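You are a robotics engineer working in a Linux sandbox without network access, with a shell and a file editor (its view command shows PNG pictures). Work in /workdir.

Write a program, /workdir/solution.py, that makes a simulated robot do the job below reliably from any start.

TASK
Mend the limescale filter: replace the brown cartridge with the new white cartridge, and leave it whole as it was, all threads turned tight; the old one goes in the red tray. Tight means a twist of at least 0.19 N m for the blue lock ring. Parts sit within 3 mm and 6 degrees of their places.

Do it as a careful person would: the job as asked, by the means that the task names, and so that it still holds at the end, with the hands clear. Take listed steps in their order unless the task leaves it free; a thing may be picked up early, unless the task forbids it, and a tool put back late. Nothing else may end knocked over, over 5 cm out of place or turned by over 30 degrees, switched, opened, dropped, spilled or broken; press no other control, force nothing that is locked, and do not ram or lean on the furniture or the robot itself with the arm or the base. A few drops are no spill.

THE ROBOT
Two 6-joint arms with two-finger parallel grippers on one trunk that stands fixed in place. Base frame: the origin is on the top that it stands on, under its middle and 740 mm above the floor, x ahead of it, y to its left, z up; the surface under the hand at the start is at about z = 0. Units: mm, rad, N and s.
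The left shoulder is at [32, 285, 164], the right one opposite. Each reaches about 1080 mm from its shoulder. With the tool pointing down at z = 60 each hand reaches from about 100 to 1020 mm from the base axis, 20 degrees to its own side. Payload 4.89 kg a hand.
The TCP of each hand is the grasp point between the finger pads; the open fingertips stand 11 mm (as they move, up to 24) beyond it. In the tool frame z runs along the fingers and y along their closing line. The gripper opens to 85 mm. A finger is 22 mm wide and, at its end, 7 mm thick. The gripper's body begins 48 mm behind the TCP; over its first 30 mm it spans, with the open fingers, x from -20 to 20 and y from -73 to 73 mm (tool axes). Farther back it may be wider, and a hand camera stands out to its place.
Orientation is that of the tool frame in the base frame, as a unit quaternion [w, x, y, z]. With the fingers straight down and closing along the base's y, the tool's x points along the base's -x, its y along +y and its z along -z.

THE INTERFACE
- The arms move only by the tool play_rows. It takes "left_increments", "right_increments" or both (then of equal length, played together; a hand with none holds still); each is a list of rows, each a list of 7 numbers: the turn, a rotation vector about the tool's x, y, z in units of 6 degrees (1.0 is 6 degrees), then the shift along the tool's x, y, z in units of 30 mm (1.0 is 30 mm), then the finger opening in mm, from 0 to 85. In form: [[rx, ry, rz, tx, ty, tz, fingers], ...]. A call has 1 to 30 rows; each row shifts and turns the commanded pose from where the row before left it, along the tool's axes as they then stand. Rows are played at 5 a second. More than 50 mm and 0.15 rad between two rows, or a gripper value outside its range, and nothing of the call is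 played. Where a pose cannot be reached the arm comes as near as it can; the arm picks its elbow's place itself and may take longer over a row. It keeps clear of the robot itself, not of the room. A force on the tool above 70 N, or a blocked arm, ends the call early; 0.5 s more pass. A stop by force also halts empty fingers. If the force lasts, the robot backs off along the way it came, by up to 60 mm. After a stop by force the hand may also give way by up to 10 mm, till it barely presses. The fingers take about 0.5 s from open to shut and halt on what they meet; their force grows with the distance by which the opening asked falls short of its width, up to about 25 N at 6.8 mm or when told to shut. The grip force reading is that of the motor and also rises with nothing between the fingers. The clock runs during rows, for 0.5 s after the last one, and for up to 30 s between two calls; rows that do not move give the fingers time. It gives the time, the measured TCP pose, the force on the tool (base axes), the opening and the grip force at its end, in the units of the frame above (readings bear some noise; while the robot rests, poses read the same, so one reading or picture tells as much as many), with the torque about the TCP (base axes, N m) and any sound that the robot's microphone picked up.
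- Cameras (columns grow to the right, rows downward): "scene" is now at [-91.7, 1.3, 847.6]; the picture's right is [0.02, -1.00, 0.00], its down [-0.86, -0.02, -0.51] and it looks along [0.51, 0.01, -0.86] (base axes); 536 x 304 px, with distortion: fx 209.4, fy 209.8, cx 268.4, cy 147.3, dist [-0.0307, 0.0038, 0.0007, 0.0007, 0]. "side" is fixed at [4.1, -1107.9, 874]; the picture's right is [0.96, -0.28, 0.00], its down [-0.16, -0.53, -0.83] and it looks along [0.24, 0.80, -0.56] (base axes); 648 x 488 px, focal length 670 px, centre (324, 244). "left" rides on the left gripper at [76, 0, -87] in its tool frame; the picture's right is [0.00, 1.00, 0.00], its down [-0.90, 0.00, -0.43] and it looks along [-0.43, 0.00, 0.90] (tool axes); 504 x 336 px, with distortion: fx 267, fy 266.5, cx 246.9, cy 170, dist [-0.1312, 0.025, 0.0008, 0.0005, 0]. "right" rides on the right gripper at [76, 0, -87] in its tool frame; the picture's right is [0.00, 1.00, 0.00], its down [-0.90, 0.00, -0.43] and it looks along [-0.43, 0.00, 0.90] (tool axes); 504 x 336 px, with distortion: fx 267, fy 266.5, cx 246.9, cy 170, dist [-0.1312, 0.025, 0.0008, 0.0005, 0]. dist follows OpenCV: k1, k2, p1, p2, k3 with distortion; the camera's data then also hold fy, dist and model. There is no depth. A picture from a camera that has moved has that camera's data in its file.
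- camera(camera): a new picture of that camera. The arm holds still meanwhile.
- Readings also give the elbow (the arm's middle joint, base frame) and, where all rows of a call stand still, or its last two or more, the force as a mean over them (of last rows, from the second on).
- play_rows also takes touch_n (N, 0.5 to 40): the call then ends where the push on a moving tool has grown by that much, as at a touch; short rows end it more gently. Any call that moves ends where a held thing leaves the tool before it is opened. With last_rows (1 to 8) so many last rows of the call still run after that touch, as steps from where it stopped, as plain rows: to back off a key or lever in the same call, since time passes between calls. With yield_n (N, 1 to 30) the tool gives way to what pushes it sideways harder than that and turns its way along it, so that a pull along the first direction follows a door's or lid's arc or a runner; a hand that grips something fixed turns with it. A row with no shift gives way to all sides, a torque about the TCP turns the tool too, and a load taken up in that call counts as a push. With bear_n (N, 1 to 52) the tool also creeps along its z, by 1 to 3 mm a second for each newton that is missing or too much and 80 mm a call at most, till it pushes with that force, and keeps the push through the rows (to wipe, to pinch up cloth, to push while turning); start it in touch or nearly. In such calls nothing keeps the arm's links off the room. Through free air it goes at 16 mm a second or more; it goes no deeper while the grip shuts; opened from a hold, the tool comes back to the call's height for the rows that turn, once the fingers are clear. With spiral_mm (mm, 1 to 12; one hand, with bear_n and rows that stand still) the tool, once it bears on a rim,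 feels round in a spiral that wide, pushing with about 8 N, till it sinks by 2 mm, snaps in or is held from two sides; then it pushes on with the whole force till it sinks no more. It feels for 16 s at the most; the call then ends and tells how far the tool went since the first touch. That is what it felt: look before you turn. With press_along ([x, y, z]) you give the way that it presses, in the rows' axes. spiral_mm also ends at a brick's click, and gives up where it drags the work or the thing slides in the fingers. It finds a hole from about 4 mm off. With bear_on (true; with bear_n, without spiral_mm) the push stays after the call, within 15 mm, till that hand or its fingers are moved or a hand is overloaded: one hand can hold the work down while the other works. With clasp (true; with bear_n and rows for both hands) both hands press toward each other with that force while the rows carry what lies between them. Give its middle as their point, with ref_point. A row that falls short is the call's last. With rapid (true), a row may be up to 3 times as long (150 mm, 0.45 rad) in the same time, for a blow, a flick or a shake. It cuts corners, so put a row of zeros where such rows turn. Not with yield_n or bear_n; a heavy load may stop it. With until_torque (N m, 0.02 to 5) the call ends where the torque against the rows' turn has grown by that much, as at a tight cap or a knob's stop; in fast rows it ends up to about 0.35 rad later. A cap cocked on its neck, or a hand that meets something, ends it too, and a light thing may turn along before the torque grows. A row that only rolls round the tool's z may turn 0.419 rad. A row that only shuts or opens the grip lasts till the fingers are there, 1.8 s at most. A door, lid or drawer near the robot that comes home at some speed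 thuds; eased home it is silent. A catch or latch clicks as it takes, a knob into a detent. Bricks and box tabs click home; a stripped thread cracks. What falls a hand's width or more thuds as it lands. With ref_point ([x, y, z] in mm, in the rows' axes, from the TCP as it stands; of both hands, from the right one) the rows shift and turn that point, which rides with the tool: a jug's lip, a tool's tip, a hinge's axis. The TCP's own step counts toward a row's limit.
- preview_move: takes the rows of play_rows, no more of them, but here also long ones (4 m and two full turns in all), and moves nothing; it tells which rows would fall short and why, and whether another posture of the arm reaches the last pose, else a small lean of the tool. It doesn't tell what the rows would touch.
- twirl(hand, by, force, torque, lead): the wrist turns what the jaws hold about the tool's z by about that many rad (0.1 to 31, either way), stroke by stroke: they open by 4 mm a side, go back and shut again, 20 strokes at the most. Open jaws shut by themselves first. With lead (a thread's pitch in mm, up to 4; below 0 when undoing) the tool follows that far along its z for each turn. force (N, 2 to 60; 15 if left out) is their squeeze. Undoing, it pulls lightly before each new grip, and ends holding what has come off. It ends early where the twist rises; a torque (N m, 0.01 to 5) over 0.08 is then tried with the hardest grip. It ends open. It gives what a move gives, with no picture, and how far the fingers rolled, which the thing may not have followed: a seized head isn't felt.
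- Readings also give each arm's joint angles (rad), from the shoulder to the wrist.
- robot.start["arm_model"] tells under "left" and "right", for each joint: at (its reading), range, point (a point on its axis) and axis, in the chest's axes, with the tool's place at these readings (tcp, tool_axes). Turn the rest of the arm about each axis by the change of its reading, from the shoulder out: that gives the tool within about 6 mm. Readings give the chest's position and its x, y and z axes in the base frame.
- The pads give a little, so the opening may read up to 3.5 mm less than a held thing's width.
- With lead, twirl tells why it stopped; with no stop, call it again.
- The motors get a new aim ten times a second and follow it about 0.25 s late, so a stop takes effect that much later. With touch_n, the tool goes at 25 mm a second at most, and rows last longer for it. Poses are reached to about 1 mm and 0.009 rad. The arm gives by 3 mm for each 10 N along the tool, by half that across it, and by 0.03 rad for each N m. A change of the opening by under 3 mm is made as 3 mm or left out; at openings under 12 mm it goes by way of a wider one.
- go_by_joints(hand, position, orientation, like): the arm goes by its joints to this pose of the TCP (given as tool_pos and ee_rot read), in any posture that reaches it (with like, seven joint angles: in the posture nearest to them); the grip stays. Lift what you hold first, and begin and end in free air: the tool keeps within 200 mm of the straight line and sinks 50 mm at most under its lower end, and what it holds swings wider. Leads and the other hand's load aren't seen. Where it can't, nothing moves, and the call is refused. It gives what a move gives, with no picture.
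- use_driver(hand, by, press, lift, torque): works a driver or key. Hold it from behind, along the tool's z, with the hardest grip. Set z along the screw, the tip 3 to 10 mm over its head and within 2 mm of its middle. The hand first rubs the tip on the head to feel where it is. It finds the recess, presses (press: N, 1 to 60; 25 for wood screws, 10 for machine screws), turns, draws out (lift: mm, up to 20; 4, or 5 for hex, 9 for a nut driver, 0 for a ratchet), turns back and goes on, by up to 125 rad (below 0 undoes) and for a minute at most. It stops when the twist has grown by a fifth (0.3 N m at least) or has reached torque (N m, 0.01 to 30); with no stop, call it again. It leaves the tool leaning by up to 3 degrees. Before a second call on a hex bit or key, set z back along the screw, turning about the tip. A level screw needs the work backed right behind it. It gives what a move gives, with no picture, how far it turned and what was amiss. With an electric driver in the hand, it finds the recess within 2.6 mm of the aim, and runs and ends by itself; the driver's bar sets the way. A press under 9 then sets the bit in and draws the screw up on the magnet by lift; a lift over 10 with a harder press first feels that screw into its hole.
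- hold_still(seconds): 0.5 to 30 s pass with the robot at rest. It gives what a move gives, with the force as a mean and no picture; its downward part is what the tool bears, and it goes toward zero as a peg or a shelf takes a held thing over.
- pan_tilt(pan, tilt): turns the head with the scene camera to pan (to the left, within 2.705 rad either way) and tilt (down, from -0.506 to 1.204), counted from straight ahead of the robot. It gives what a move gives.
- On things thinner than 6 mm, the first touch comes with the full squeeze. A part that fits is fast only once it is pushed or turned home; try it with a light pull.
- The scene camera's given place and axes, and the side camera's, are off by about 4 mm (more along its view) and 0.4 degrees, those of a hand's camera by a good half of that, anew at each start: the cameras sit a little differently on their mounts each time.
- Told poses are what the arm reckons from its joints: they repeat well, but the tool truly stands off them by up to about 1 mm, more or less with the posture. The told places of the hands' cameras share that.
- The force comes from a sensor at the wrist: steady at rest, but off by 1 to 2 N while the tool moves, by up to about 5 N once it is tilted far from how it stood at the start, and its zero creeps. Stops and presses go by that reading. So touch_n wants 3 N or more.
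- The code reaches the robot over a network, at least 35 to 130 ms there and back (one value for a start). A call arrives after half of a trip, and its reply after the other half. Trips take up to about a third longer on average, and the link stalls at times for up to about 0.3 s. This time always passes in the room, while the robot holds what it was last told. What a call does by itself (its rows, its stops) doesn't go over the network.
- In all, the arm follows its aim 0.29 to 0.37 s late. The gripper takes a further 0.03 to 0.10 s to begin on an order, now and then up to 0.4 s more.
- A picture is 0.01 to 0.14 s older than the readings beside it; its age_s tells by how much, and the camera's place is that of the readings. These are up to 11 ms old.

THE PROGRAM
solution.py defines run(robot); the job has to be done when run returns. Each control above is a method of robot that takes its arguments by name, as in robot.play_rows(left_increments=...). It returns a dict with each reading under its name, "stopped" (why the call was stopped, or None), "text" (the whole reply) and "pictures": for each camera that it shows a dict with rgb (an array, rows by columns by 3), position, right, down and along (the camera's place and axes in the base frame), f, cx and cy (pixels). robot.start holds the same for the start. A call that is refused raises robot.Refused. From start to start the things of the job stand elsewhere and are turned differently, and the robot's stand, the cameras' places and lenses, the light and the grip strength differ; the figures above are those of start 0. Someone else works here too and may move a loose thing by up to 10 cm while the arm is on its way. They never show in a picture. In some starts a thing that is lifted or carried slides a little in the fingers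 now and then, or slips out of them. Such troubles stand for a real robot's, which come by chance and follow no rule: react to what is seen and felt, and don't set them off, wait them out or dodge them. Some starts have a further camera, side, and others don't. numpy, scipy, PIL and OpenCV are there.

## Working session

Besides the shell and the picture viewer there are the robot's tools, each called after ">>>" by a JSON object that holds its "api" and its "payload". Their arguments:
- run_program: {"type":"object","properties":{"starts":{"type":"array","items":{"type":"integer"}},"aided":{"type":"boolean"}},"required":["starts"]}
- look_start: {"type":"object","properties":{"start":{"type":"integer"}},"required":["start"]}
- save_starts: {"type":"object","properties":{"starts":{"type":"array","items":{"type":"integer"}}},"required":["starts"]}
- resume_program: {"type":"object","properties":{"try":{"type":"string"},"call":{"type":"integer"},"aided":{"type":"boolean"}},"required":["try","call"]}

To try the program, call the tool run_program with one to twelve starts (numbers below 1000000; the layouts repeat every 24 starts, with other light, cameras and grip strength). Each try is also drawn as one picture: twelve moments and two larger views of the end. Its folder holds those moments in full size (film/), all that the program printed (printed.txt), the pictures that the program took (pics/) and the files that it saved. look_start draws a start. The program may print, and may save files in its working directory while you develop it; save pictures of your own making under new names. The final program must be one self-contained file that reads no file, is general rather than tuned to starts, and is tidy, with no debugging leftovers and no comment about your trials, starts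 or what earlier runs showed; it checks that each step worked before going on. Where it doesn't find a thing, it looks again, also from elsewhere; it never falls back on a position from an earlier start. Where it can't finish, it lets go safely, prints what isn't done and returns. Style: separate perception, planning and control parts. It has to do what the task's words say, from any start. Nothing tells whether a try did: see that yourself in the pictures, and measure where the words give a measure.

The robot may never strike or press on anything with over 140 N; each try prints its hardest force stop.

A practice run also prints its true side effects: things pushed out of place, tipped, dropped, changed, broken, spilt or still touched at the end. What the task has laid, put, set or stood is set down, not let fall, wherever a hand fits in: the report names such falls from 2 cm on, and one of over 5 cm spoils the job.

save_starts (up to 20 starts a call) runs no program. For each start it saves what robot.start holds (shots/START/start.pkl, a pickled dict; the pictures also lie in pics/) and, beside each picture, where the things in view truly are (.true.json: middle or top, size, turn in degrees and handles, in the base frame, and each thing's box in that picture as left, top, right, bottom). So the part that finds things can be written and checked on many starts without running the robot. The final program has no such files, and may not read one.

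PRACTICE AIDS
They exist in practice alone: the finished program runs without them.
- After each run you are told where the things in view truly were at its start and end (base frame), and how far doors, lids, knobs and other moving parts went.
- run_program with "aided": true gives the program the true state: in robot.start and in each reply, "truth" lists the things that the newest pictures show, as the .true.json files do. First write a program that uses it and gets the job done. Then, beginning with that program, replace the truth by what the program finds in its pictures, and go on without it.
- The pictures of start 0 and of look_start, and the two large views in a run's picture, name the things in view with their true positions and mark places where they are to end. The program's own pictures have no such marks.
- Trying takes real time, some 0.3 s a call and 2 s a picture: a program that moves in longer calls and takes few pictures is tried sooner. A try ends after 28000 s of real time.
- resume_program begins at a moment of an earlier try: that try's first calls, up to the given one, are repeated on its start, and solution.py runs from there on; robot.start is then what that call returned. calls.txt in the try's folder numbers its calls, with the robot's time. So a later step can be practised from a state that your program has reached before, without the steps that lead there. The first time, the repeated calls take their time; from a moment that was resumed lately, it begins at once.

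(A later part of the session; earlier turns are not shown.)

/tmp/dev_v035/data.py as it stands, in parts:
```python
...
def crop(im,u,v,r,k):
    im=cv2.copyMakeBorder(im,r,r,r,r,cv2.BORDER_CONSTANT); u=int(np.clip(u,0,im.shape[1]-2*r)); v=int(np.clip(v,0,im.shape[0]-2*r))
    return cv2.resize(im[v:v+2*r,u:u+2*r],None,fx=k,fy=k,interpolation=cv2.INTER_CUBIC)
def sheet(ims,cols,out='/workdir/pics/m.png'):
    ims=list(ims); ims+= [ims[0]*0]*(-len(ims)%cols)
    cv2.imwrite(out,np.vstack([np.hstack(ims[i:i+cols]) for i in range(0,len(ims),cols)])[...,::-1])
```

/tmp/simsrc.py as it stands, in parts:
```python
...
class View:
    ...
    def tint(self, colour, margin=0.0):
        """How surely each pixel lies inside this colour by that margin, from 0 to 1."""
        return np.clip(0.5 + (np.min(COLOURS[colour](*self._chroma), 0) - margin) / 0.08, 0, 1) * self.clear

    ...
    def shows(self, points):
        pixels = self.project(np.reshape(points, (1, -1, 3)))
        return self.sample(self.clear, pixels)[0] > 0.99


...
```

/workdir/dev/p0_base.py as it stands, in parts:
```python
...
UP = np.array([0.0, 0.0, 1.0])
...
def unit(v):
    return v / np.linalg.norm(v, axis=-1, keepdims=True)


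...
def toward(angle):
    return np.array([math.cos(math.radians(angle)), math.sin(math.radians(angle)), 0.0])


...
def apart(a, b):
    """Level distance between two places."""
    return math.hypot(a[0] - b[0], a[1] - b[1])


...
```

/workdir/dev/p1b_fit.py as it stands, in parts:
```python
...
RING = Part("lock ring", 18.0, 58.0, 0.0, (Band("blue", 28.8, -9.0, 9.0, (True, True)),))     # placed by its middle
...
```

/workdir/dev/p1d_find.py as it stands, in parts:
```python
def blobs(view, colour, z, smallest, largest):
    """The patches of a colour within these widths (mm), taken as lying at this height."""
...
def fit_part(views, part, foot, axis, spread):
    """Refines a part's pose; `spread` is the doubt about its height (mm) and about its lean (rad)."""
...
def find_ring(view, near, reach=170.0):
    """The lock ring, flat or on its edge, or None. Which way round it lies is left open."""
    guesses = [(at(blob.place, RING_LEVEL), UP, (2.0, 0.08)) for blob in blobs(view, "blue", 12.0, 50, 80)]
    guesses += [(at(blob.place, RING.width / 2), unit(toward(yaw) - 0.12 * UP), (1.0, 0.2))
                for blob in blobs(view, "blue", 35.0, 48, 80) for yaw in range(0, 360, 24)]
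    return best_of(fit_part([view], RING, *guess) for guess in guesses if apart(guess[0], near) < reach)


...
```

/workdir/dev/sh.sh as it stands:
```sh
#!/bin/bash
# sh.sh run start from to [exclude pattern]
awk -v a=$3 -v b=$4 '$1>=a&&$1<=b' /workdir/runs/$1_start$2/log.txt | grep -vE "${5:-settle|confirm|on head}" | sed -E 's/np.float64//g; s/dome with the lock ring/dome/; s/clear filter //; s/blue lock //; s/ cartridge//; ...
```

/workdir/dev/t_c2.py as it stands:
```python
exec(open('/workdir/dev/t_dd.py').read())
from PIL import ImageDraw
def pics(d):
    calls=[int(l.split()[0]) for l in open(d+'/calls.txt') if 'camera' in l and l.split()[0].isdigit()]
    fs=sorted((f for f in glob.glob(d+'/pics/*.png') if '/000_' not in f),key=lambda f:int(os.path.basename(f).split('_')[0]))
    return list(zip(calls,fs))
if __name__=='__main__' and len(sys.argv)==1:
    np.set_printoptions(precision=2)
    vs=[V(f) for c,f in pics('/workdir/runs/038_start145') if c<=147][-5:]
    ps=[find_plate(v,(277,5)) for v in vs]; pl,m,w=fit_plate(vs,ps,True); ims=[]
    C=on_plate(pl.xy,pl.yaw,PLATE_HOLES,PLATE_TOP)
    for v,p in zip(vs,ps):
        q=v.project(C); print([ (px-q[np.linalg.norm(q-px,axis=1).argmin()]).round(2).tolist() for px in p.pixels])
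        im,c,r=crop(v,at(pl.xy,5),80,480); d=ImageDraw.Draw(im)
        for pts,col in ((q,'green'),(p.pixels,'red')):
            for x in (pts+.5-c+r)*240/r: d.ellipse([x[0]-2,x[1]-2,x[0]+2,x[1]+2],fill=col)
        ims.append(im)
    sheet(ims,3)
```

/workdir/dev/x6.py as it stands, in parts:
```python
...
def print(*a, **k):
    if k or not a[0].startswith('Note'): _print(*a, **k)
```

View /tmp/m.png

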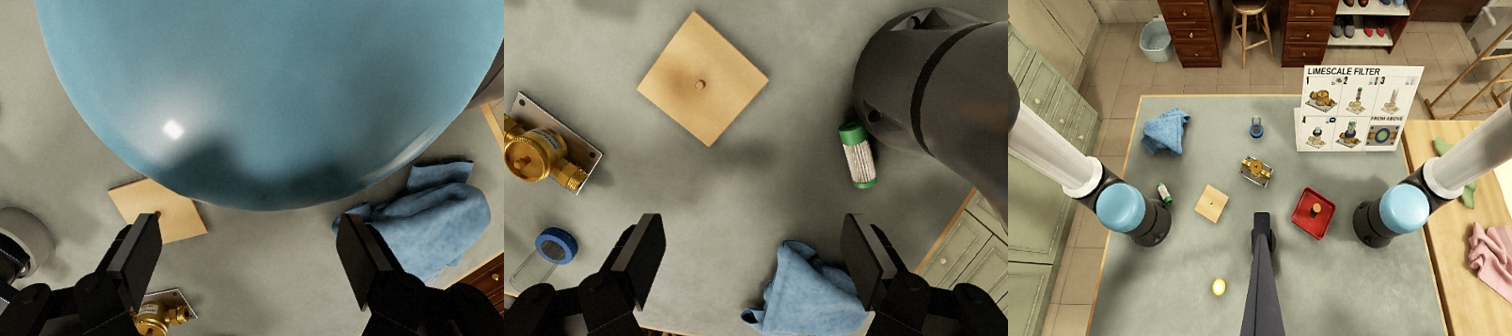

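```bash
cd /workdir; grep -c camera runs/038_start148/calls.txt; ls runs/038_start148/pics/*.png | wc -l; ls runs/038_start148/pics/*.png | xargs -n1 basename | sort -n | tail -12 | tr '\n' ' '; tail -5 runs/038_start148/calls.txt | cut -c1-200; dev/sh.sh 038 148 700 905 | tail -30
cat > /tmp/t148b.py <<'E'
import sys; sys.argv.append('x')
exec(open('/workdir/dev/t_c2.py').read())
P=pics('/workdir/runs/038_start148')[-8:]
print(P)
sheet([Image.open(f).convert('RGB').resize((378,252)) for c,f in P],4)
E
python3 /tmp/t148b.py
```

```text
155
159
907_right.png 912_right.png 918_right.png 923_right.png 926_right.png 929_right.png 932_right.png 937_right.png 946_right.png 949_right.png 954_right.png 959_right.png 903 1173.7 s preview_move
904 1180.5 s play_rows
905 1183.8 s play_rows
906 1184.9 s hold_still
907 1185.9 s play_rows
779 candidate lock ring [390 17 12. ]
794 candidate lock ring [474. 314 12. ]
807 candidate lock ring [584 416 12. ]
820 candidate lock ring [ 275 -602 12. ]
841 candidate lock ring [ 549 -392 12. ]
880 calibrated right 5 [0.08, 1.32, 0.52, -0.08, -0.12, -0.12] worst 0.26 err [1.7 0. ]
902 ring views 4 ['0.66', '0.57', '0.61', '0.56'] walls 0.04
902 OUTCOME dome [410, 38, 24] tilt 99 ring [391, 17, 28] tilt 90 sep 28
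902 TROUBLE the lock ring has rolled off the dome
[(869, '/workdir/runs/038_start148/pics/926_right.png'), (872, '/workdir/runs/038_start148/pics/929_right.png'), (875, '/workdir/runs/038_start148/pics/932_right.png'), (880, '/workdir/runs/038_start148/pics/937_right.png'), (889, '/workdir/runs/038_start148/pics/946_right.png'), (892, '/workdir/runs/038_start148/pics/949_right.png'), (897, '/workdir/runs/038_start148/pics/954_right.png'), (902, '/workdir/runs/038_start148/pics/959_right.png')]
```

View /tmp/m.png

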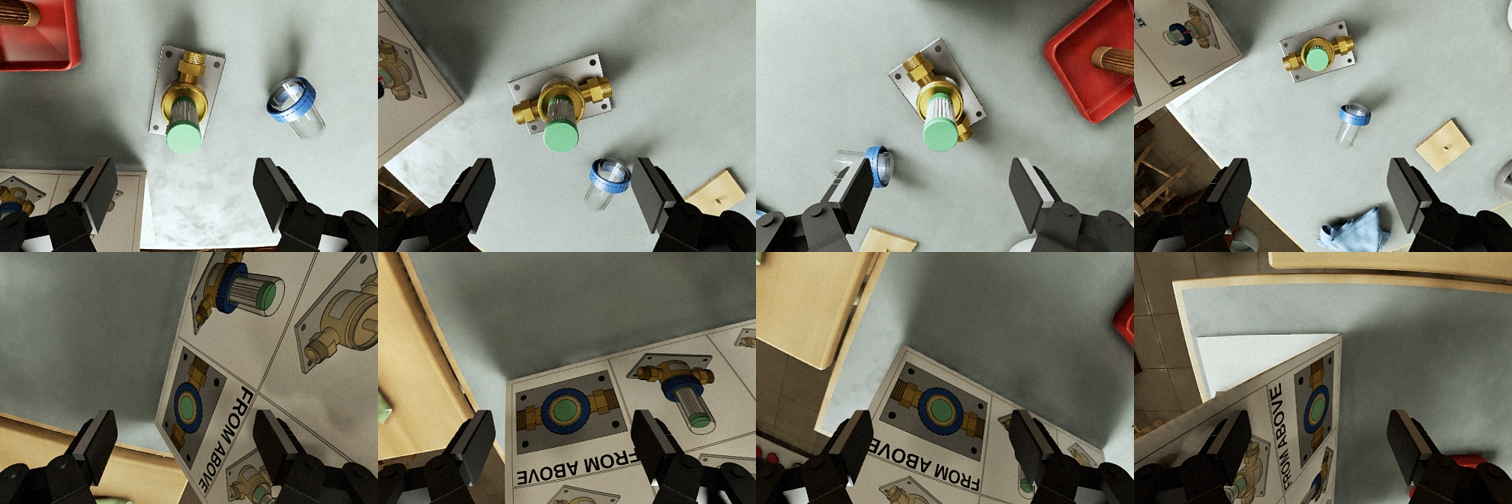

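```bash
cd /workdir; cat dev/p4_cell.py; cat > /tmp/t148b.py <<'E'
import sys; sys.argv.append('x')
exec(open('/workdir/dev/t_c2.py').read())
P=[(c,f) for c,f in pics('/workdir/runs/038_start148') if 745<c<=880 and 'scene' not in f]
ims=[]
near=np.array([391,17,28.])
for c,f in P:
    v=V(f)
    if v.shows(near[None]).all():
        bl=[(b.place.round().tolist(),round(b.narrow),round(b.wide)) for b in blobs(v,'blue',35.,20,120) if apart(b.place,near)<60]
        g=[fit_part([v],RING,near,unit(toward(y)-0.12*UP),(1.,.2)).support for y in (48,228)]
        print(c,os.path.basename(f),bl,np.round(g,2).tolist(),find_ring(v,near,170))
        ims.append(crop(v,near,60,250)[0])
        t=(v.tint('blue')*255).astype(np.uint8); v2=V(f); v2.rgb=np.dstack([t]*3); ims.append(crop(v2,near,60,250)[0])
sheet(ims[:18],6)
E
python3 /tmp/t148b.py
```

```text
class Cell:
    """Both arms with what is known of the table: moves clear of things, and looks for them."""

    def __init__(self, robot):
        self.robot = robot
        self.arms = {side: Arm(robot, side) for side in SIDES}
        self.planner = Planner(robot.start)
        self.arm = None                 # the arm at work; the other one rests
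        self.mounts = {}
        self.overview = []
        self.view = None                # the latest picture of a hand camera
        self.plate = None
        self.head_top = SEAT_Z + DOME.length

    # ---- moving ----

    def go(self, pose, then=()):
        """Takes the working arm to the pose if it can also go on through the further ones."""
        arm = self.arm
        for path in itertools.islice(self.planner.routes(arm.side, arm.pose, pose, arm.load()), 3):
            if arm.can_follow(path + list(then)):
                return arm.follow(path) and arm.settle()
            log('   preview refuses', arm.side, pose)  #D
        log('   no way', arm.side, pose)  #D
        return False

    def reach(self, options, skip=(), load=None):
        """Goes to the first pose of the best of these pose lists, and returns that list, or None."""
        arm = self.arm
        ranked = self.planner.rank(arm.side, options, arm.load() if load is None else load, skip, arm.pose.yaw)
        for _, poses in ranked[:3] + ranked[3::3]:
            if self.go(poses[0], poses[1:]):
                return poses
        return None

    def rest(self):
        """Sends the working arm up and out to its side."""
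        arm = self.arm
        if arm is None:
            return
        if arm.part is None and arm.opening != OPEN:
            arm.set_fingers(OPEN)
        for _ in range(3):
            if self.go(self.planner.links[arm.side].rest_pose()):
                self.arm = None
                return
            arm.feel(shifted(arm.pose, 50.0 * UP), 4.0, 6.0)
        raise Trouble(f"the {arm.side} arm cannot get out of the way")

    def use(self, side):
        if self.arm is not self.arms[side]:
            self.rest()
            self.arm = self.arms[side]

    def holding(self):
        return self.arm is not None and self.arm.part is not None

    def approach(self, task, *errands, least=-math.inf, precise=True):
        """Like `reach`, with the empty hand that best serves the task and the errands that are to follow it."""
        def merit(side):
            ranks = [self.planner.rank(side, *errand) for errand in (task, *errands)]
            return min(rank[0][0] if rank else -math.inf for rank in ranks)

        merits = {side: merit(side) for side in SIDES}
        for side in sorted(SIDES, key=lambda side: -merits[side] - 6.0 * (self.arm is self.arms[side])):
            if merits[side] > least:
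                self.use(side)
                if self.arm.opening != OPEN:
                    self.arm.set_fingers(OPEN)
                if precise:
                    self.calibrate()
                poses = self.reach(task.options, task.skip, task.load)
                if poses:
                    return poses
        return None

    # ---- looking ----

    def look(self):
        arm = self.arm
        self.view = View(arm.picture(), self.mounts.get(arm.side), arm.part is None and arm.opening == OPEN)
        return self.view

    def wake(self):
        """Lifts both hands above everything and parks them."""
        for arm in self.arms.values():
            arm.move(raised(arm.pose, max(arm.pose.p[2], SAFE_Z)))
        for side in sorted(SIDES, key=lambda side: -abs(self.arms[side].pose.p[1])):
            self.arm = self.arms[side]
            self.rest()

    def survey(self, shift=(0.0, 0.0, 0.0)):
        """Pictures the whole table from high up, and maps what stands on it."""
        self.rest()
        self.robot.pan_tilt(pan=0.0, tilt=1.15)
        self.overview = [View(self.robot.camera(camera="scene")["pictures"]["scene"], open_fingers=False)]
        points = [np.zeros((0, 3))]
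        for side, sense in zip(SIDES, (-1, 1)):
            self.use(side)
            for x, y, yaw, tilt in ((600, 220, -150.0 * sense, 25.0), (400, 170, 0.0, 12.0), (300, 170, 0.0, 38.0)):
                views = []
                for step in ((0, 0, 0), (0, 70 * sense, 0), (-70, 0, 0)):
                    if self.go(self.planner.links[side].unwound(Pose(np.add((x, y * sense, 500), step) + shift, yaw, tilt))):
                        views.append(self.look())
                if len(views) == 3:
                    points.append(stereo_points(views[0], views[1:]))
                self.overview += views[:2]
        points = np.vstack(points)
        self.planner.set_tops(height_map(points[~self.planner.own_body(points)]))
        save('survey', (self.overview, points, self.planner.tops))  #D

    def watch(self, finder, near, z, other_side=False):
        """Looks for a thing around a place, from this height and then from higher up and other sides.

        `finder(view, near)` gives None or the thing, as a tuple that begins with its place.
        """
        looks = 0
        for rise, aside in ((0, 0), (110, 0), (0, 110), (110, 130), (200, 0), (200, 160)):
            options = lookouts(near, z + rise, 45.0 * self.holding(), aside)
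            if other_side or looks > 1:
                options = [poses for poses in options if abs(wrap(poses[0].yaw - bearing(self.view.axes[2]))) > 60]
            if self.reach(options) if self.holding() else self.approach(Errand(options, load_spheres(OPEN), ()), precise=False):
                found, looks = finder(self.look(), near), looks + 1
                if found is not None or looks == 3:
                    return found
        return None

    def search(self, name, finder, hint, z, patches, other_side=False):
        """Finds a thing: at the hint, else wherever an overview of the table shows these patches of colour.

        Anywhere but at the hint, it must show at the same place from a second side: a printed picture does not.
        """
        def places():
            yield from likely_places(self.overview, self.planner.tops, patches)[:6] if hint is None else [hint]
            for shift in () if self.holding() else ((0, 0, 0), (40, 40, -40)):
                self.survey(shift)
                yield from likely_places(self.overview, self.planner.tops, patches)[:6]

        for place in places():
            log('   candidate', name, place) if place is not hint else None  #D
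            found = self.watch(finder, place, z, other_side)
            if found is None:
                continue
            if place is hint and apart(found[0], hint) < 8.0:
                return found
            again = self.watch(finder, found[0], z, other_side=True)
            log('   confirm', name, found[0], again and again[0])  #D
            if again is not None and apart(again[0], found[0]) < 16.0:
                return again
        raise Trouble(f"the {name} was not found")

    def note_part(self, part, sighting):
        """Enters a part among the obstacles, or takes it out."""
        points = None
        if sighting is not None:
            foot, axis = sighting.foot, sighting.axis
            points = np.vstack([tube_points(foot, axis, part.length, part.width / 2),
                                tube_points(foot, axis, part.bands[0].end, part.bands[0].radius)])
            self.planner.claim(part.name, middle_of(part, sighting), 55.0, 130.0)
        self.planner.set_obstacle(part.name, points)

    def note_head(self, plate=None, top=None):
        if plate is not None:
            if self.plate is not None:
                plate = plate._replace(yaw=self.plate.yaw + wrap(2 * (plate.yaw - self.plate.yaw)) / 2)
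            self.plate = plate
            self.planner.claim("head", plate.xy, 85.0, 160.0)
        self.head_top = top or self.head_top
        self.planner.set_obstacle("head", head_points(self.plate, self.head_top))

    def find_head(self, other_side=False):
        hint = None if self.plate is None else self.plate.xy
        patches = [Patch("brass", 25.0, 15.0, 140.0), Patch("blue", RING_Z, 35.0, 90.0)]
        self.note_head(self.search("filter head", find_plate, hint, 200.0, patches, other_side))

    def poses_round(self, place, past=0.0):
        """Lookouts from which the working hand sees this place from four sides."""
        options = self.planner.rank(self.arm.side, lookouts(place, 170.0, past), self.arm.load())
        poses = sorted((poses[0] for _, poses in options), key=lambda pose: pose.yaw)
        poses = [pose for pose in poses if abs(pose.yaw - poses[len(poses) // 2].yaw) <= 105]
        return [poses[i] for i in np.linspace(0, len(poses) - 1, 4).round().astype(int)] if poses else []

    def views_round(self, place):
        """Pictures of a place from several sides, taken by the better placed hand."""
        if self.approach(Errand(lookouts(place, 170.0, -55.0), load_spheres(OPEN), ())) is None:
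            return []
        return [self.look() for pose in self.poses_round(place, -55.0) if self.go(pose)]

    def calibrate(self):
        """Finds how the working hand's camera sits, from views of the plate from several sides."""
        arm = self.arm
        for _ in range(3):
            if arm.side in self.mounts:
                return
            poses = self.poses_round(self.plate.xy)
            poses += [Pose(at(self.plate.xy, 290.0) + 45 * toward(pose.yaw), pose.yaw, 0.0) for pose in poses[-2:-1]]
            views = [self.look() for pose in poses if self.go(pose)]
            pairs = [(view, plate) for view in views for plate in [find_plate(view, self.plate.xy)] if plate]
            if len(pairs) >= 3:
                plate, mount, worst = fit_plate(*zip(*pairs), with_mount=True)
                log('calibrated', arm.side, len(pairs), mount.round(2).tolist(), 'worst %.2f' % worst, 'err', plate.xy - tr('head')[:2])  #D
                if worst < 1.5:
                    self.mounts[arm.side] = mount
                    return self.note_head(plate)
            self.find_head()
            self.use(arm.side)
        raise Trouble(f"the {arm.side} camera could not be checked against the head's plate")

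    def free_spots(self, near, errand):
        """Bare places on the table for the working hand's errand: the roomy ones near this place first."""
        sights, cramped = [], []
        spots = [at(middle, 0) + r * toward(a) for middle in (near, self.plate.xy)
                 for r in (0, 50, 100, 130, 160, 200, 250) for a in range(0, 360, 15 if r else 360)]
        for spot, gap in zip(spots, self.planner.floor_gaps(spots)):
            shares = [share for view in self.overview[1:] for share in [bare_share(view, spot, 45)] if share is not None]
            if gap > 45 and shares and np.median(shares) > 0.75:
                sights.append((min(gap, 85) - 0.1 * apart(spot, near) + 300 * min(np.median(shares), 0.97), spot))
        for _, spot in sorted(sights, key=lambda sight: -sight[0]):
            ranks = self.planner.rank(self.arm.side, *errand(spot))
            if len(ranks) >= 4 and ranks[3][0] > GOOD_ROOM:
                yield spot
            elif ranks and ranks[0][0] > 6.0:
                cramped.append(spot)
        yield from cramped
749 803_left.png [([380.0, 31.0, 35.0], 23, 40)] [0.46, 0.44] None
754 808_left.png [([389.0, 14.0, 35.0], 26, 60), ([383.0, 19.0, 35.0], 21, 42)] [0.89, 0.93] Sighting(foot=array([389.,  14.,  29.]), axis=array([ 1.,  1., -0.]), support=np.float64(0.8857142857142857), slid=0.0)
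759 813_left.png [([387.0, 17.0, 35.0], 26, 55), ([379.0, 20.0, 35.0], 17, 38)] [0.59, 0.57] Sighting(foot=array([385.,  12.,  30.]), axis=array([ 1.,  0., -0.]), support=np.float64(0.6), slid=0.0)
764 818_left.png [([383.0, 20.0, 35.0], 20, 43)] [0.56, 0.57] None
769 823_left.png [([382.0, 21.0, 35.0], 24, 44)] [0.44, 0.44] None
779 834_left.png [([380.0, 23.0, 35.0], 18, 40)] [0.4, 0.41] None
784 839_left.png [([382.0, 23.0, 35.0], 21, 38)] [0.43, 0.46] None
789 844_left.png [([383.0, 24.0, 35.0], 19, 35)] [0.37, 0.39] None
794 849_left.png [([383.0, 29.0, 35.0], 20, 24)] [0.5, 0.44] None
869 926_right.png [([393.0, 18.0, 35.0], 48, 59), ([407.0, -1.0, 35.0], 16, 29), ([386.0, 31.0, 35.0], 30, 45)] [0.73, 0.73] Sighting(foot=array([391.,  17.,  29.]), axis=array([1., 1., 0.]), support=np.float64(0.7428571428571429), slid=0.0)
872 929_right.png [([405.0, 15.0, 35.0], 30, 71), ([399.0, 33.0, 35.0], 17, 26), ([407.0, -6.0, 35.0], 12, 36)] [0.43, 0.39] Sighting(foot=array([392.,  17.,  28.]), axis=array([1., 1., 0.]), support=np.float64(0.44285714285714284), slid=0.0)
880 937_right.png [([396.0, 17.0, 35.0], 31, 61), ([389.0, 29.0, 35.0], 22, 33), ([411.0, -1.0, 35.0], 10, 22)] [0.61, 0.59] Sighting(foot=array([393.,  17.,  28.]), axis=array([1., 1., 0.]), support=np.float64(0.7428571428571429), slid=0.0)
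```

View /tmp/m.png

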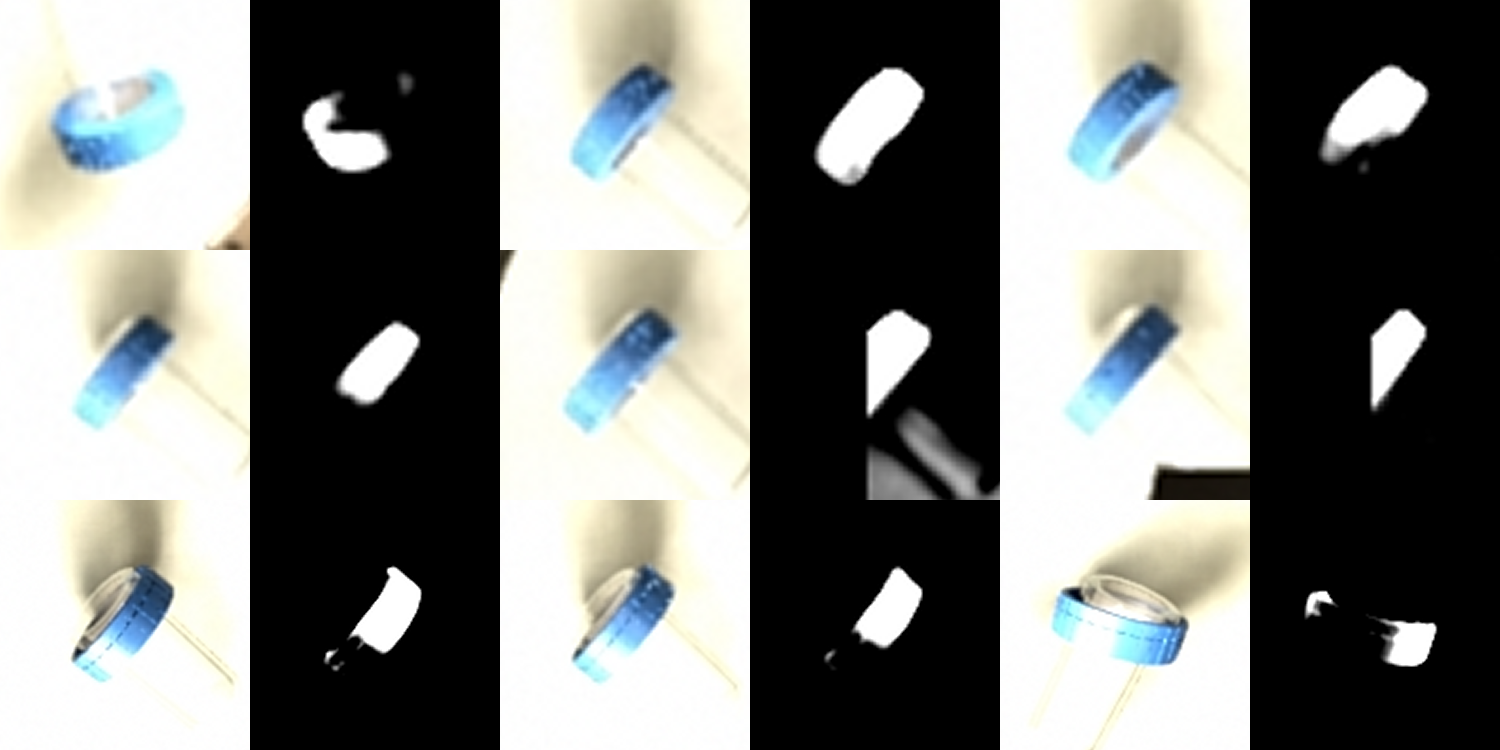

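```bash
cd /workdir; sed -n 1,110p dev/p1a_cam.py; cat > /tmp/t148c.py <<'E'
import sys; sys.argv.append('x')
exec(open('/workdir/dev/t_c2.py').read())
d='/workdir/runs/038_start148/pics/'
sheet([Image.open(d+'%d_left.png'%n).convert('RGB') for n in (834,844,849)],3)
E
python3 /tmp/t148c.py
```

```text
# ======================================================================================
# Perception
# ======================================================================================

# Margins, all positive inside the colour, over the log ratios red/green and blue/green.
COLOURS = {"blue": lambda r, b: (b - r - 0.12, b - 0.06),
           "green": lambda r, b: (-r - b - 0.09, -2 * r - 0.08),
           "red": lambda r, b: (r - 0.32, r + 2 * b + 0.08),
           "tan": lambda r, b: (-b - 0.75 * r, -b - 0.13, 2 * r - 0.16, b + 0.46),
           "grey": lambda r, b: (0.09 - np.abs(r + b), 0.13 - (r - b), 0.22 - (b - r)),
           "brass": lambda r, b: (-b - 0.27, r + 0.04, 0.08 - b - r)}


class View:
    """A picture with its camera. `mount` corrects a hand camera's place (mm) and turn (degrees)."""

    def __init__(self, picture, mount=None, open_fingers=True):
        self.rgb = np.asarray(picture["rgb"], np.float32)
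        self.height, self.width = self.rgb.shape[:2]
        self.focal = np.array([picture["f"], picture.get("fy", picture["f"])])
        self.centre = np.array([picture["cx"], picture["cy"]])
        self.dist = np.array(picture.get("dist", np.zeros(5)), float)
        u, _, vt = np.linalg.svd(np.array([picture[key] for key in ("right", "down", "along")], float))
        self._told = np.array(picture["position"], float), u @ vt
        self.set_mount(np.zeros(6) if mount is None else mount)
        self.clear = np.ones((self.height, self.width), bool)
        if open_fingers:
            rows, columns = np.mgrid[:self.height, :self.width]
            x, y = np.abs(columns - self.centre[0]) / self.focal[0], (rows - self.centre[1]) / self.focal[1]
            self.clear = ~((y > 0.12) & (x > 0.27) & (x < 0.33 + 1.5 * y)) & (y < 0.58)

    @cached_property
    def _chroma(self):
        """Log ratios of red and of blue to green, counted from the picture's grey."""
        smooth = cv2.GaussianBlur(self.rgb, (0, 0), 0.7)
        lit = np.log(smooth[self.clear & (smooth[..., 1] > 60)] + 1)
        ratios, grey = lit[:, ::2] - lit[:, 1:2], np.array([0.0, -0.06])
        for spread in (0.3, 0.15, 0.08):
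            near = ratios[np.abs(ratios - grey).max(1) < spread]
            grey = np.median(near, 0) if len(near) > 500 else grey
        red, blue = np.clip(grey, (-0.17, -0.2), (0.12, 0.08))
        logs = np.log(smooth * np.exp([-red, 0.0, -blue]) + 60)
        return logs[..., 0] - logs[..., 1], logs[..., 2] - logs[..., 1]

    def tint(self, colour, margin=0.0):
        """How surely each pixel lies inside this colour by that margin, from 0 to 1."""
        return np.clip(0.5 + (np.min(COLOURS[colour](*self._chroma), 0) - margin) / 0.08, 0, 1) * self.clear

    def set_mount(self, mount):
        place, axes = self._told
        self.place = place + mount[:3] @ axes
        self.axes = Rotation.from_rotvec(np.radians(mount[3:])).as_matrix() @ axes

    def project(self, points):
        local = (np.asarray(points) - self.place) @ self.axes.T
        depth = np.maximum(local[..., 2], 1e-3)
        x, y = np.clip(local[..., 0] / depth, -1.8, 1.8), np.clip(local[..., 1] / depth, -1.8, 1.8)
        k1, k2, p1, p2, k3 = self.dist
        r2 = x * x + y * y
        gain = 1 + r2 * (k1 + r2 * (k2 + r2 * k3))
        return np.stack([x * gain + 2 * p1 * x * y + p2 * (r2 + 2 * x * x),
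                         y * gain + 2 * p2 * x * y + p1 * (r2 + 2 * y * y)], -1) * self.focal + self.centre

    def rays(self, pixels):
        pixels = np.asarray(pixels, float)
        flat = cv2.undistortPointsIter(((pixels - self.centre) / self.focal).reshape(-1, 1, 2), np.eye(3), self.dist,
                                       None, None, (cv2.TERM_CRITERIA_COUNT, 20, 0)).reshape(pixels.shape)
        return np.concatenate([flat, np.ones_like(flat[..., :1])], -1) @ self.axes

    def on_level(self, pixels, z):
        """Where the pixels' rays meet the level plane at this height."""
        rays = self.rays(pixels)
        return self.place + rays * (z - self.place[2]) / np.minimum(rays[..., 2:], -1e-3)

    def sample(self, image, pixels):
        """Values of an image of this view at the pixels (an array of rows); 0 outside."""
        return cv2.remap(np.asarray(image, np.float32), pixels.astype(np.float32), None, cv2.INTER_LINEAR)

    def shows(self, points):
        pixels = self.project(np.reshape(points, (1, -1, 3)))
        return self.sample(self.clear, pixels)[0] > 0.99


def stereo_points(view, others, top=340.0):
    """Places of the textured spots of a view, by matching it to two others on level planes."""
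    def grey(v):
        return cv2.GaussianBlur(np.log(v.rgb.mean(2) + 12), (0, 0), 0.8)

    def box(image):
        return cv2.blur(image, (7, 7))

    step = 8
    grid = np.stack(np.meshgrid(np.arange(0, view.width, step), np.arange(0, view.height, step)), -1) + (step - 1) / 2
    size = (grid.shape[1] * step, grid.shape[0] * step)
    base = max(apart(view.place, other.place) for other in others)
    near, far = 1 / (view.place[2] - top), 1 / (view.place[2] + 40)
    levels = view.place[2] - 1 / np.linspace(far, near, int((near - far) * base * view.focal[0] / 0.8))
    a = grey(view)
    mean_a = box(a)
    var_a = box(a * a) - mean_a ** 2
    images = [(other, grey(other), cv2.erode(other.clear.astype(np.float32), np.ones((9, 9)), borderValue=0))
              for other in others]
    rays = view.rays(grid)
    scores = np.empty((len(levels), view.height, view.width), np.float32)
    for i, z in enumerate(levels):
        points = view.place + rays * (z - view.place[2]) / np.minimum(rays[..., 2:], -0.05)
        match = []
        for other, image, clear in images:
```

View /tmp/m.png

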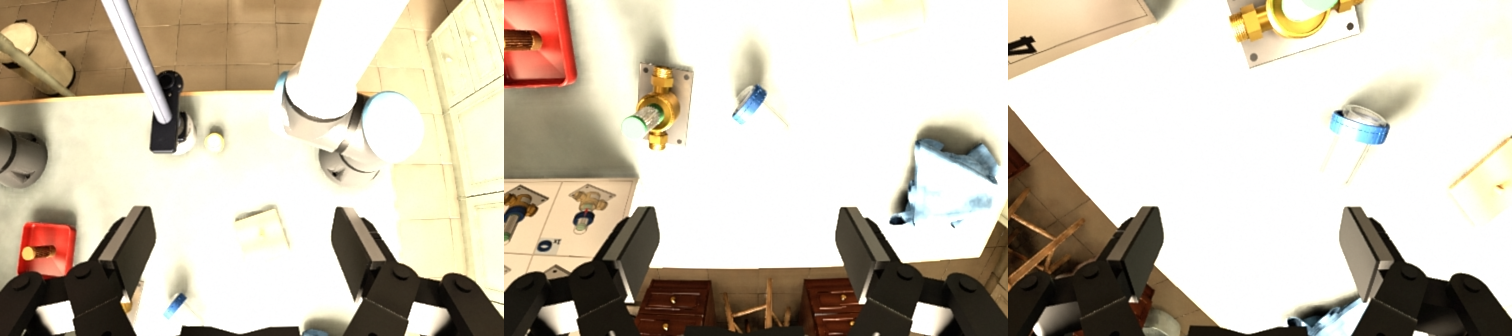

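```bash
cd /workdir; cat > /tmp/expo.py <<'E'
import glob,os,numpy as np
from PIL import Image
R=[]
seen=set()
for d in sorted(glob.glob('runs/0*_start*')):
    n=int(d.split('start')[1])
    if n in seen: continue
    row=[]
    for side in ('left','right'):
        fs=sorted(glob.glob(d+'/pics/*_%s.png'%side))
        if len(fs)<6: row=None;break
        c=[(np.array(Image.open(f).convert('RGB'))[:200].min(2)>250).mean() for f in fs[::max(1,len(fs)//12)]]
        row+= [np.median(c),max(c)]
    if row: seen.add(n); R.append((max(row),d,np.round(row,2).tolist()))
R.sort(reverse=True); print(len(R))
for r in R[:14]: print(r[1:])
E
python3 /tmp/expo.py
```

```text
76
('runs/038_start148', [0.46, 0.8, 0.0, 0.01])
('runs/035_start9614', [0.0, 0.07, 0.06, 0.22])
('runs/036_start121', [0.0, 0.05, 0.1, 0.15])
('runs/038_start147', [0.0, 0.07, 0.01, 0.14])
('runs/035_start9623', [0.0, 0.0, 0.01, 0.12])
('runs/031_start260', [0.0, 0.0, 0.02, 0.1])
('runs/035_start9621', [0.0, 0.08, 0.0, 0.06])
('runs/030_start247', [0.01, 0.08, 0.0, 0.0])
('runs/030_start241', [0.0, 0.06, 0.02, 0.08])
('runs/030_start243', [0.0, 0.0, 0.0, 0.08])
('runs/036_start122', [0.0, 0.07, 0.0, 0.0])
('runs/030_start250', [0.0, 0.07, 0.01, 0.07])
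('runs/035_start9619', [0.0, 0.0, 0.0, 0.07])
('runs/035_start9615', [0.0, 0.06, 0.0, 0.06])
```

```bash
cd /workdir; cat > /tmp/t148c.py <<'E'
import sys; sys.argv.append('x')
exec(open('/workdir/dev/t_c2.py').read())
d='/workdir/runs/038_start148'
P=[(0,d+'/pics/000_left.png')]+[(c,f) for c,f in pics(d) if 'left' in f]
print([(c,int(np.array(Image.open(f).convert('RGB')).mean())) for c,f in P])
Q=P[:1]+P[1::max(1,len(P)//14)][:15]
sheet([Image.open(f).convert('RGB').resize((378,252)) for c,f in Q],4)
E
python3 /tmp/t148c.py; dev/sh.sh 038 148 0 760 'settle|on head' | grep -vE 'truth|in hand|head err' | head -70
```

```text
[(0, 174), (60, 180), (63, 192), (66, 188), (69, 188), (72, 187), (75, 192), (80, 190), (83, 192), (86, 180), (91, 180), (96, 175), (101, 211), (106, 219), (109, 150), (112, 160), (117, 182), (120, 187), (123, 187), (128, 183), (133, 184), (136, 168), (140, 164), (318, 194), (327, 189), (331, 209), (341, 193), (348, 171), (351, 136), (356, 125), (366, 157), (371, 210), (379, 200), (382, 188), (392, 192), (395, 214), (401, 207), (409, 196), (412, 181), (415, 187), (418, 173), (423, 188), (430, 224), (433, 201), (438, 201), (441, 202), (444, 198), (447, 210), (450, 200), (455, 223), (458, 207), (461, 203), (464, 205), (467, 210), (470, 200), (479, 220), (482, 203), (485, 199), (488, 204), (491, 212), (494, 203), (497, 188), (502, 221), (505, 205), (508, 200), (511, 207), (514, 212), (517, 201), (524, 215), (527, 199), (532, 200), (537, 203), (542, 212), (545, 201), (554, 214), (559, 203), (564, 202), (569, 204), (572, 209), (578, 197), (582, 182), (590, 184), (593, 201), (596, 218), (605, 218), (608, 209), (611, 201), (614, 207), (619, 194), (624, 213), (627, 207), (634, 224), (639, 209), (642, 199), (647, 211), (650, 212), (658, 204), (668, 199), (671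, 183), (674, 187), (677, 172), (682, 187), (739, 186), (744, 181), (749, 199), (754, 181), (759, 189), (764, 191), (769, 182), (774, 189), (779, 188), (784, 198), (789, 182), (794, 202), (799, 196), (802, 184), (807, 205), (812, 203), (815, 198), (820, 220)]
0 == find the parts
86 candidate filter head [ 395 -116 25. ]
96 confirm filter head [ 395 -116] [ 394 -114]
96 candidate white [266 193 45. ]
106 confirm white [259 183 -0.1] [259 186 0.6]
106 found white [259 186 0.6] [ 0. -0. 10.] sup 0.48 slid 0 err [-2.8 0.5 -7.4]
106 candidate red tray [ 286 -297 30. ]
112 confirm red tray [ 285 -299 30. ] [ 288 -300. 30. ]
112 == undo the lock ring
136 calibrated left 5 [1.95, 1.87, -2.91, -0.05, -0.07, -0.01] worst 0.35 err [ 0.6 -0.5]
139 ring window left 30 90
140 ring seen (([ 1.3, -0.1]), 'sup 0.79') axis err [ 0.6 -0.5] plate (([ 0.8, -0.5]), 2, '-0.1')
146 F [-5.6 3.3 18] w 56
147 break 0.31 [-3.3 2.8 19]
156 loose? twist= 0.03
162 turned 90 tw 0.02 [ 2.7 -0.9 7.2] yaws [-14, 76]
170 turned 150 tw -0.03 [ 6.2 -1.5 9.9] yaws [-14, 135]
178 turned 210 tw 0.01 [ 6.3 -1.8 5.8] yaws [-14, -165]
186 turned 270 tw -0.06 [ 5.8 -0.8 6.5] yaws [-14, -105]
194 turned 330 tw -0.03 [ 6.4 -5. 9.2] yaws [-14, -44]
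202 turned 390 tw -0.03 [ 6.7 -1. 7.3] yaws [-14, 16]
210 turned 450 tw 0.05 [ 7.3 -4.3 6.8] yaws [-14, 76]
218 turned 510 tw -0.00 [ 7.7 -1.8 8.7] yaws [-14, 136]
226 turned 570 tw 0.04 [ 9.8 -1.8 5.3] yaws [-14, -164]
234 turned 630 tw 0.04 [10 -1.2 5.7] yaws [-14, -104]
242 turned 690 tw 0.16 [11. -4.9 6.1] yaws [-14, -44]
250 turned 750 tw 0.00 [ 8.6 -4.9 5.4] yaws [-13, 16]
258 turned 810 tw -0.01 [ 8.6 -5.2 4.7] yaws [-13, 77]
266 turned 870 tw 0.04 [ 6.9 -0.7 5.1] yaws [-13, 137]
274 turned 930 tw 0.02 [ 6.6 -2.2 5.9] yaws [-13, -163]
282 turned 990 tw -0.06 [ 8. -3.4 5.3] yaws [-13, -102]
290 turned 1030 tw -0.03 [ 5.8 -1.6 6.2] yaws [-13, -62]
298 turned 1090 tw 0.01 [ 5.9 -0.3 -1.5] yaws [-12, -3.0]
306 turned 1140 tw -0.01 [ 6. -1.6 -2.2] yaws [-12, 48]
311 pull 0.5
312 == set the dome aside
324 gripped dome left w 38 yaw 75 [ 0.2 62 -0.1 0. ] F [ 0.3 -0.5 -0. ] off [ 0.1 0.2 -0.1]
327 hold changed [ 0.2 62 -0.1 0. ] [ 0. 75 0.6 0. ]
328 spot [430 12 0. ]
333 set down dome True dz -1.3 [ 0.5 -0.8 0.2]
335 == put the brown in the red tray
345 gripped brown left w 27 yaw 75 [ 0.2 58 0.1 0. ] F [0.7 0.1 0.5] off [-0.3 0.3 0.5]
351 tray seen [-0.5 2.2 15. ]
358 set down brown True dz 0.0 [ 0. -0.3 0.4]
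366 in tray? [ 287 -298 38] [ 286 -303 4. ]
366 == fit the white
371 saw white err [-0.3 1.7 -2.6] support 0.69
377 gripped white left w 27 yaw 75 [ 0.1 57 0.1 0. ] F [ 0. -0.1 0.6] off [ 0.3 0.1 -0.2]
384 lower white short -2.6 F [ 0.8 -0.2 0.4]
392 == put the dome back
395 saw dome err [-0.6 0.4 -0.1] support 0.56
399 gripped dome left w 38 yaw 75 [ 0.1 63 0.1 0. ] F [ 0.1 -0.1 -0.3] off [-0.4 0.2 0.3]
402 INJECT dome row 5 of 7 [417. -41 221]
403 text heard: thud
404 SLIPPED dome [408 -69 221]
423 confirm lock ring [417 -15 26] [425 -13. 9. ]
441 ring views 3 ['0.61', '0.84', '0.80'] walls 0.00
441 found dome [424 -12 -1. ] [ 0. 0. 10.] sup 0.63 slid 0 err [-0.4 0.3 -1. ]
444 OUTCOME dome [425, -13, 43] tilt 0 ring [424, -12, 10] tilt 0 sep 33
464 ring views 3 ['0.63', '0.60', '0.76'] walls 0.00
464 found dome [424 -12 -1.1] [ 0. 0. 10.] sup 0.54 slid 0 err [-0.5 0.4 -1.1]
488 ring views 3 ['0.70', '0.83', '0.76'] walls 0.00
488 found dome [424 -12 -1.1] [ 0. 0. 10.] sup 0.63 slid 0 err [-0.4 0.3 -1.1]
511 ring views 3 ['0.60', '0.81', '0.71'] walls 0.00
511 found dome [424 -12 -1.1] [ 0. 0. 10.] sup 0.52 slid 0 err [-0.5 0.3 -1.1]
537 ring views 3 ['0.73', '0.86', '0.77'] walls 0.00
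537 found dome [424 -12 -0.9] [ 0. 0. 10.] sup 0.67 slid 0 err [-0.1 0.4 -0.9]
569 ring views 3 ['0.76', '0.84', '0.79'] walls 0.00
569 found dome [424 -12 -1.2] [ 0. 0. 10.] sup 0.75 slid 0 err [-0.3 0.2 -1.2]
572 saw dome err [ 2. 3. -0.] support 0.44
```

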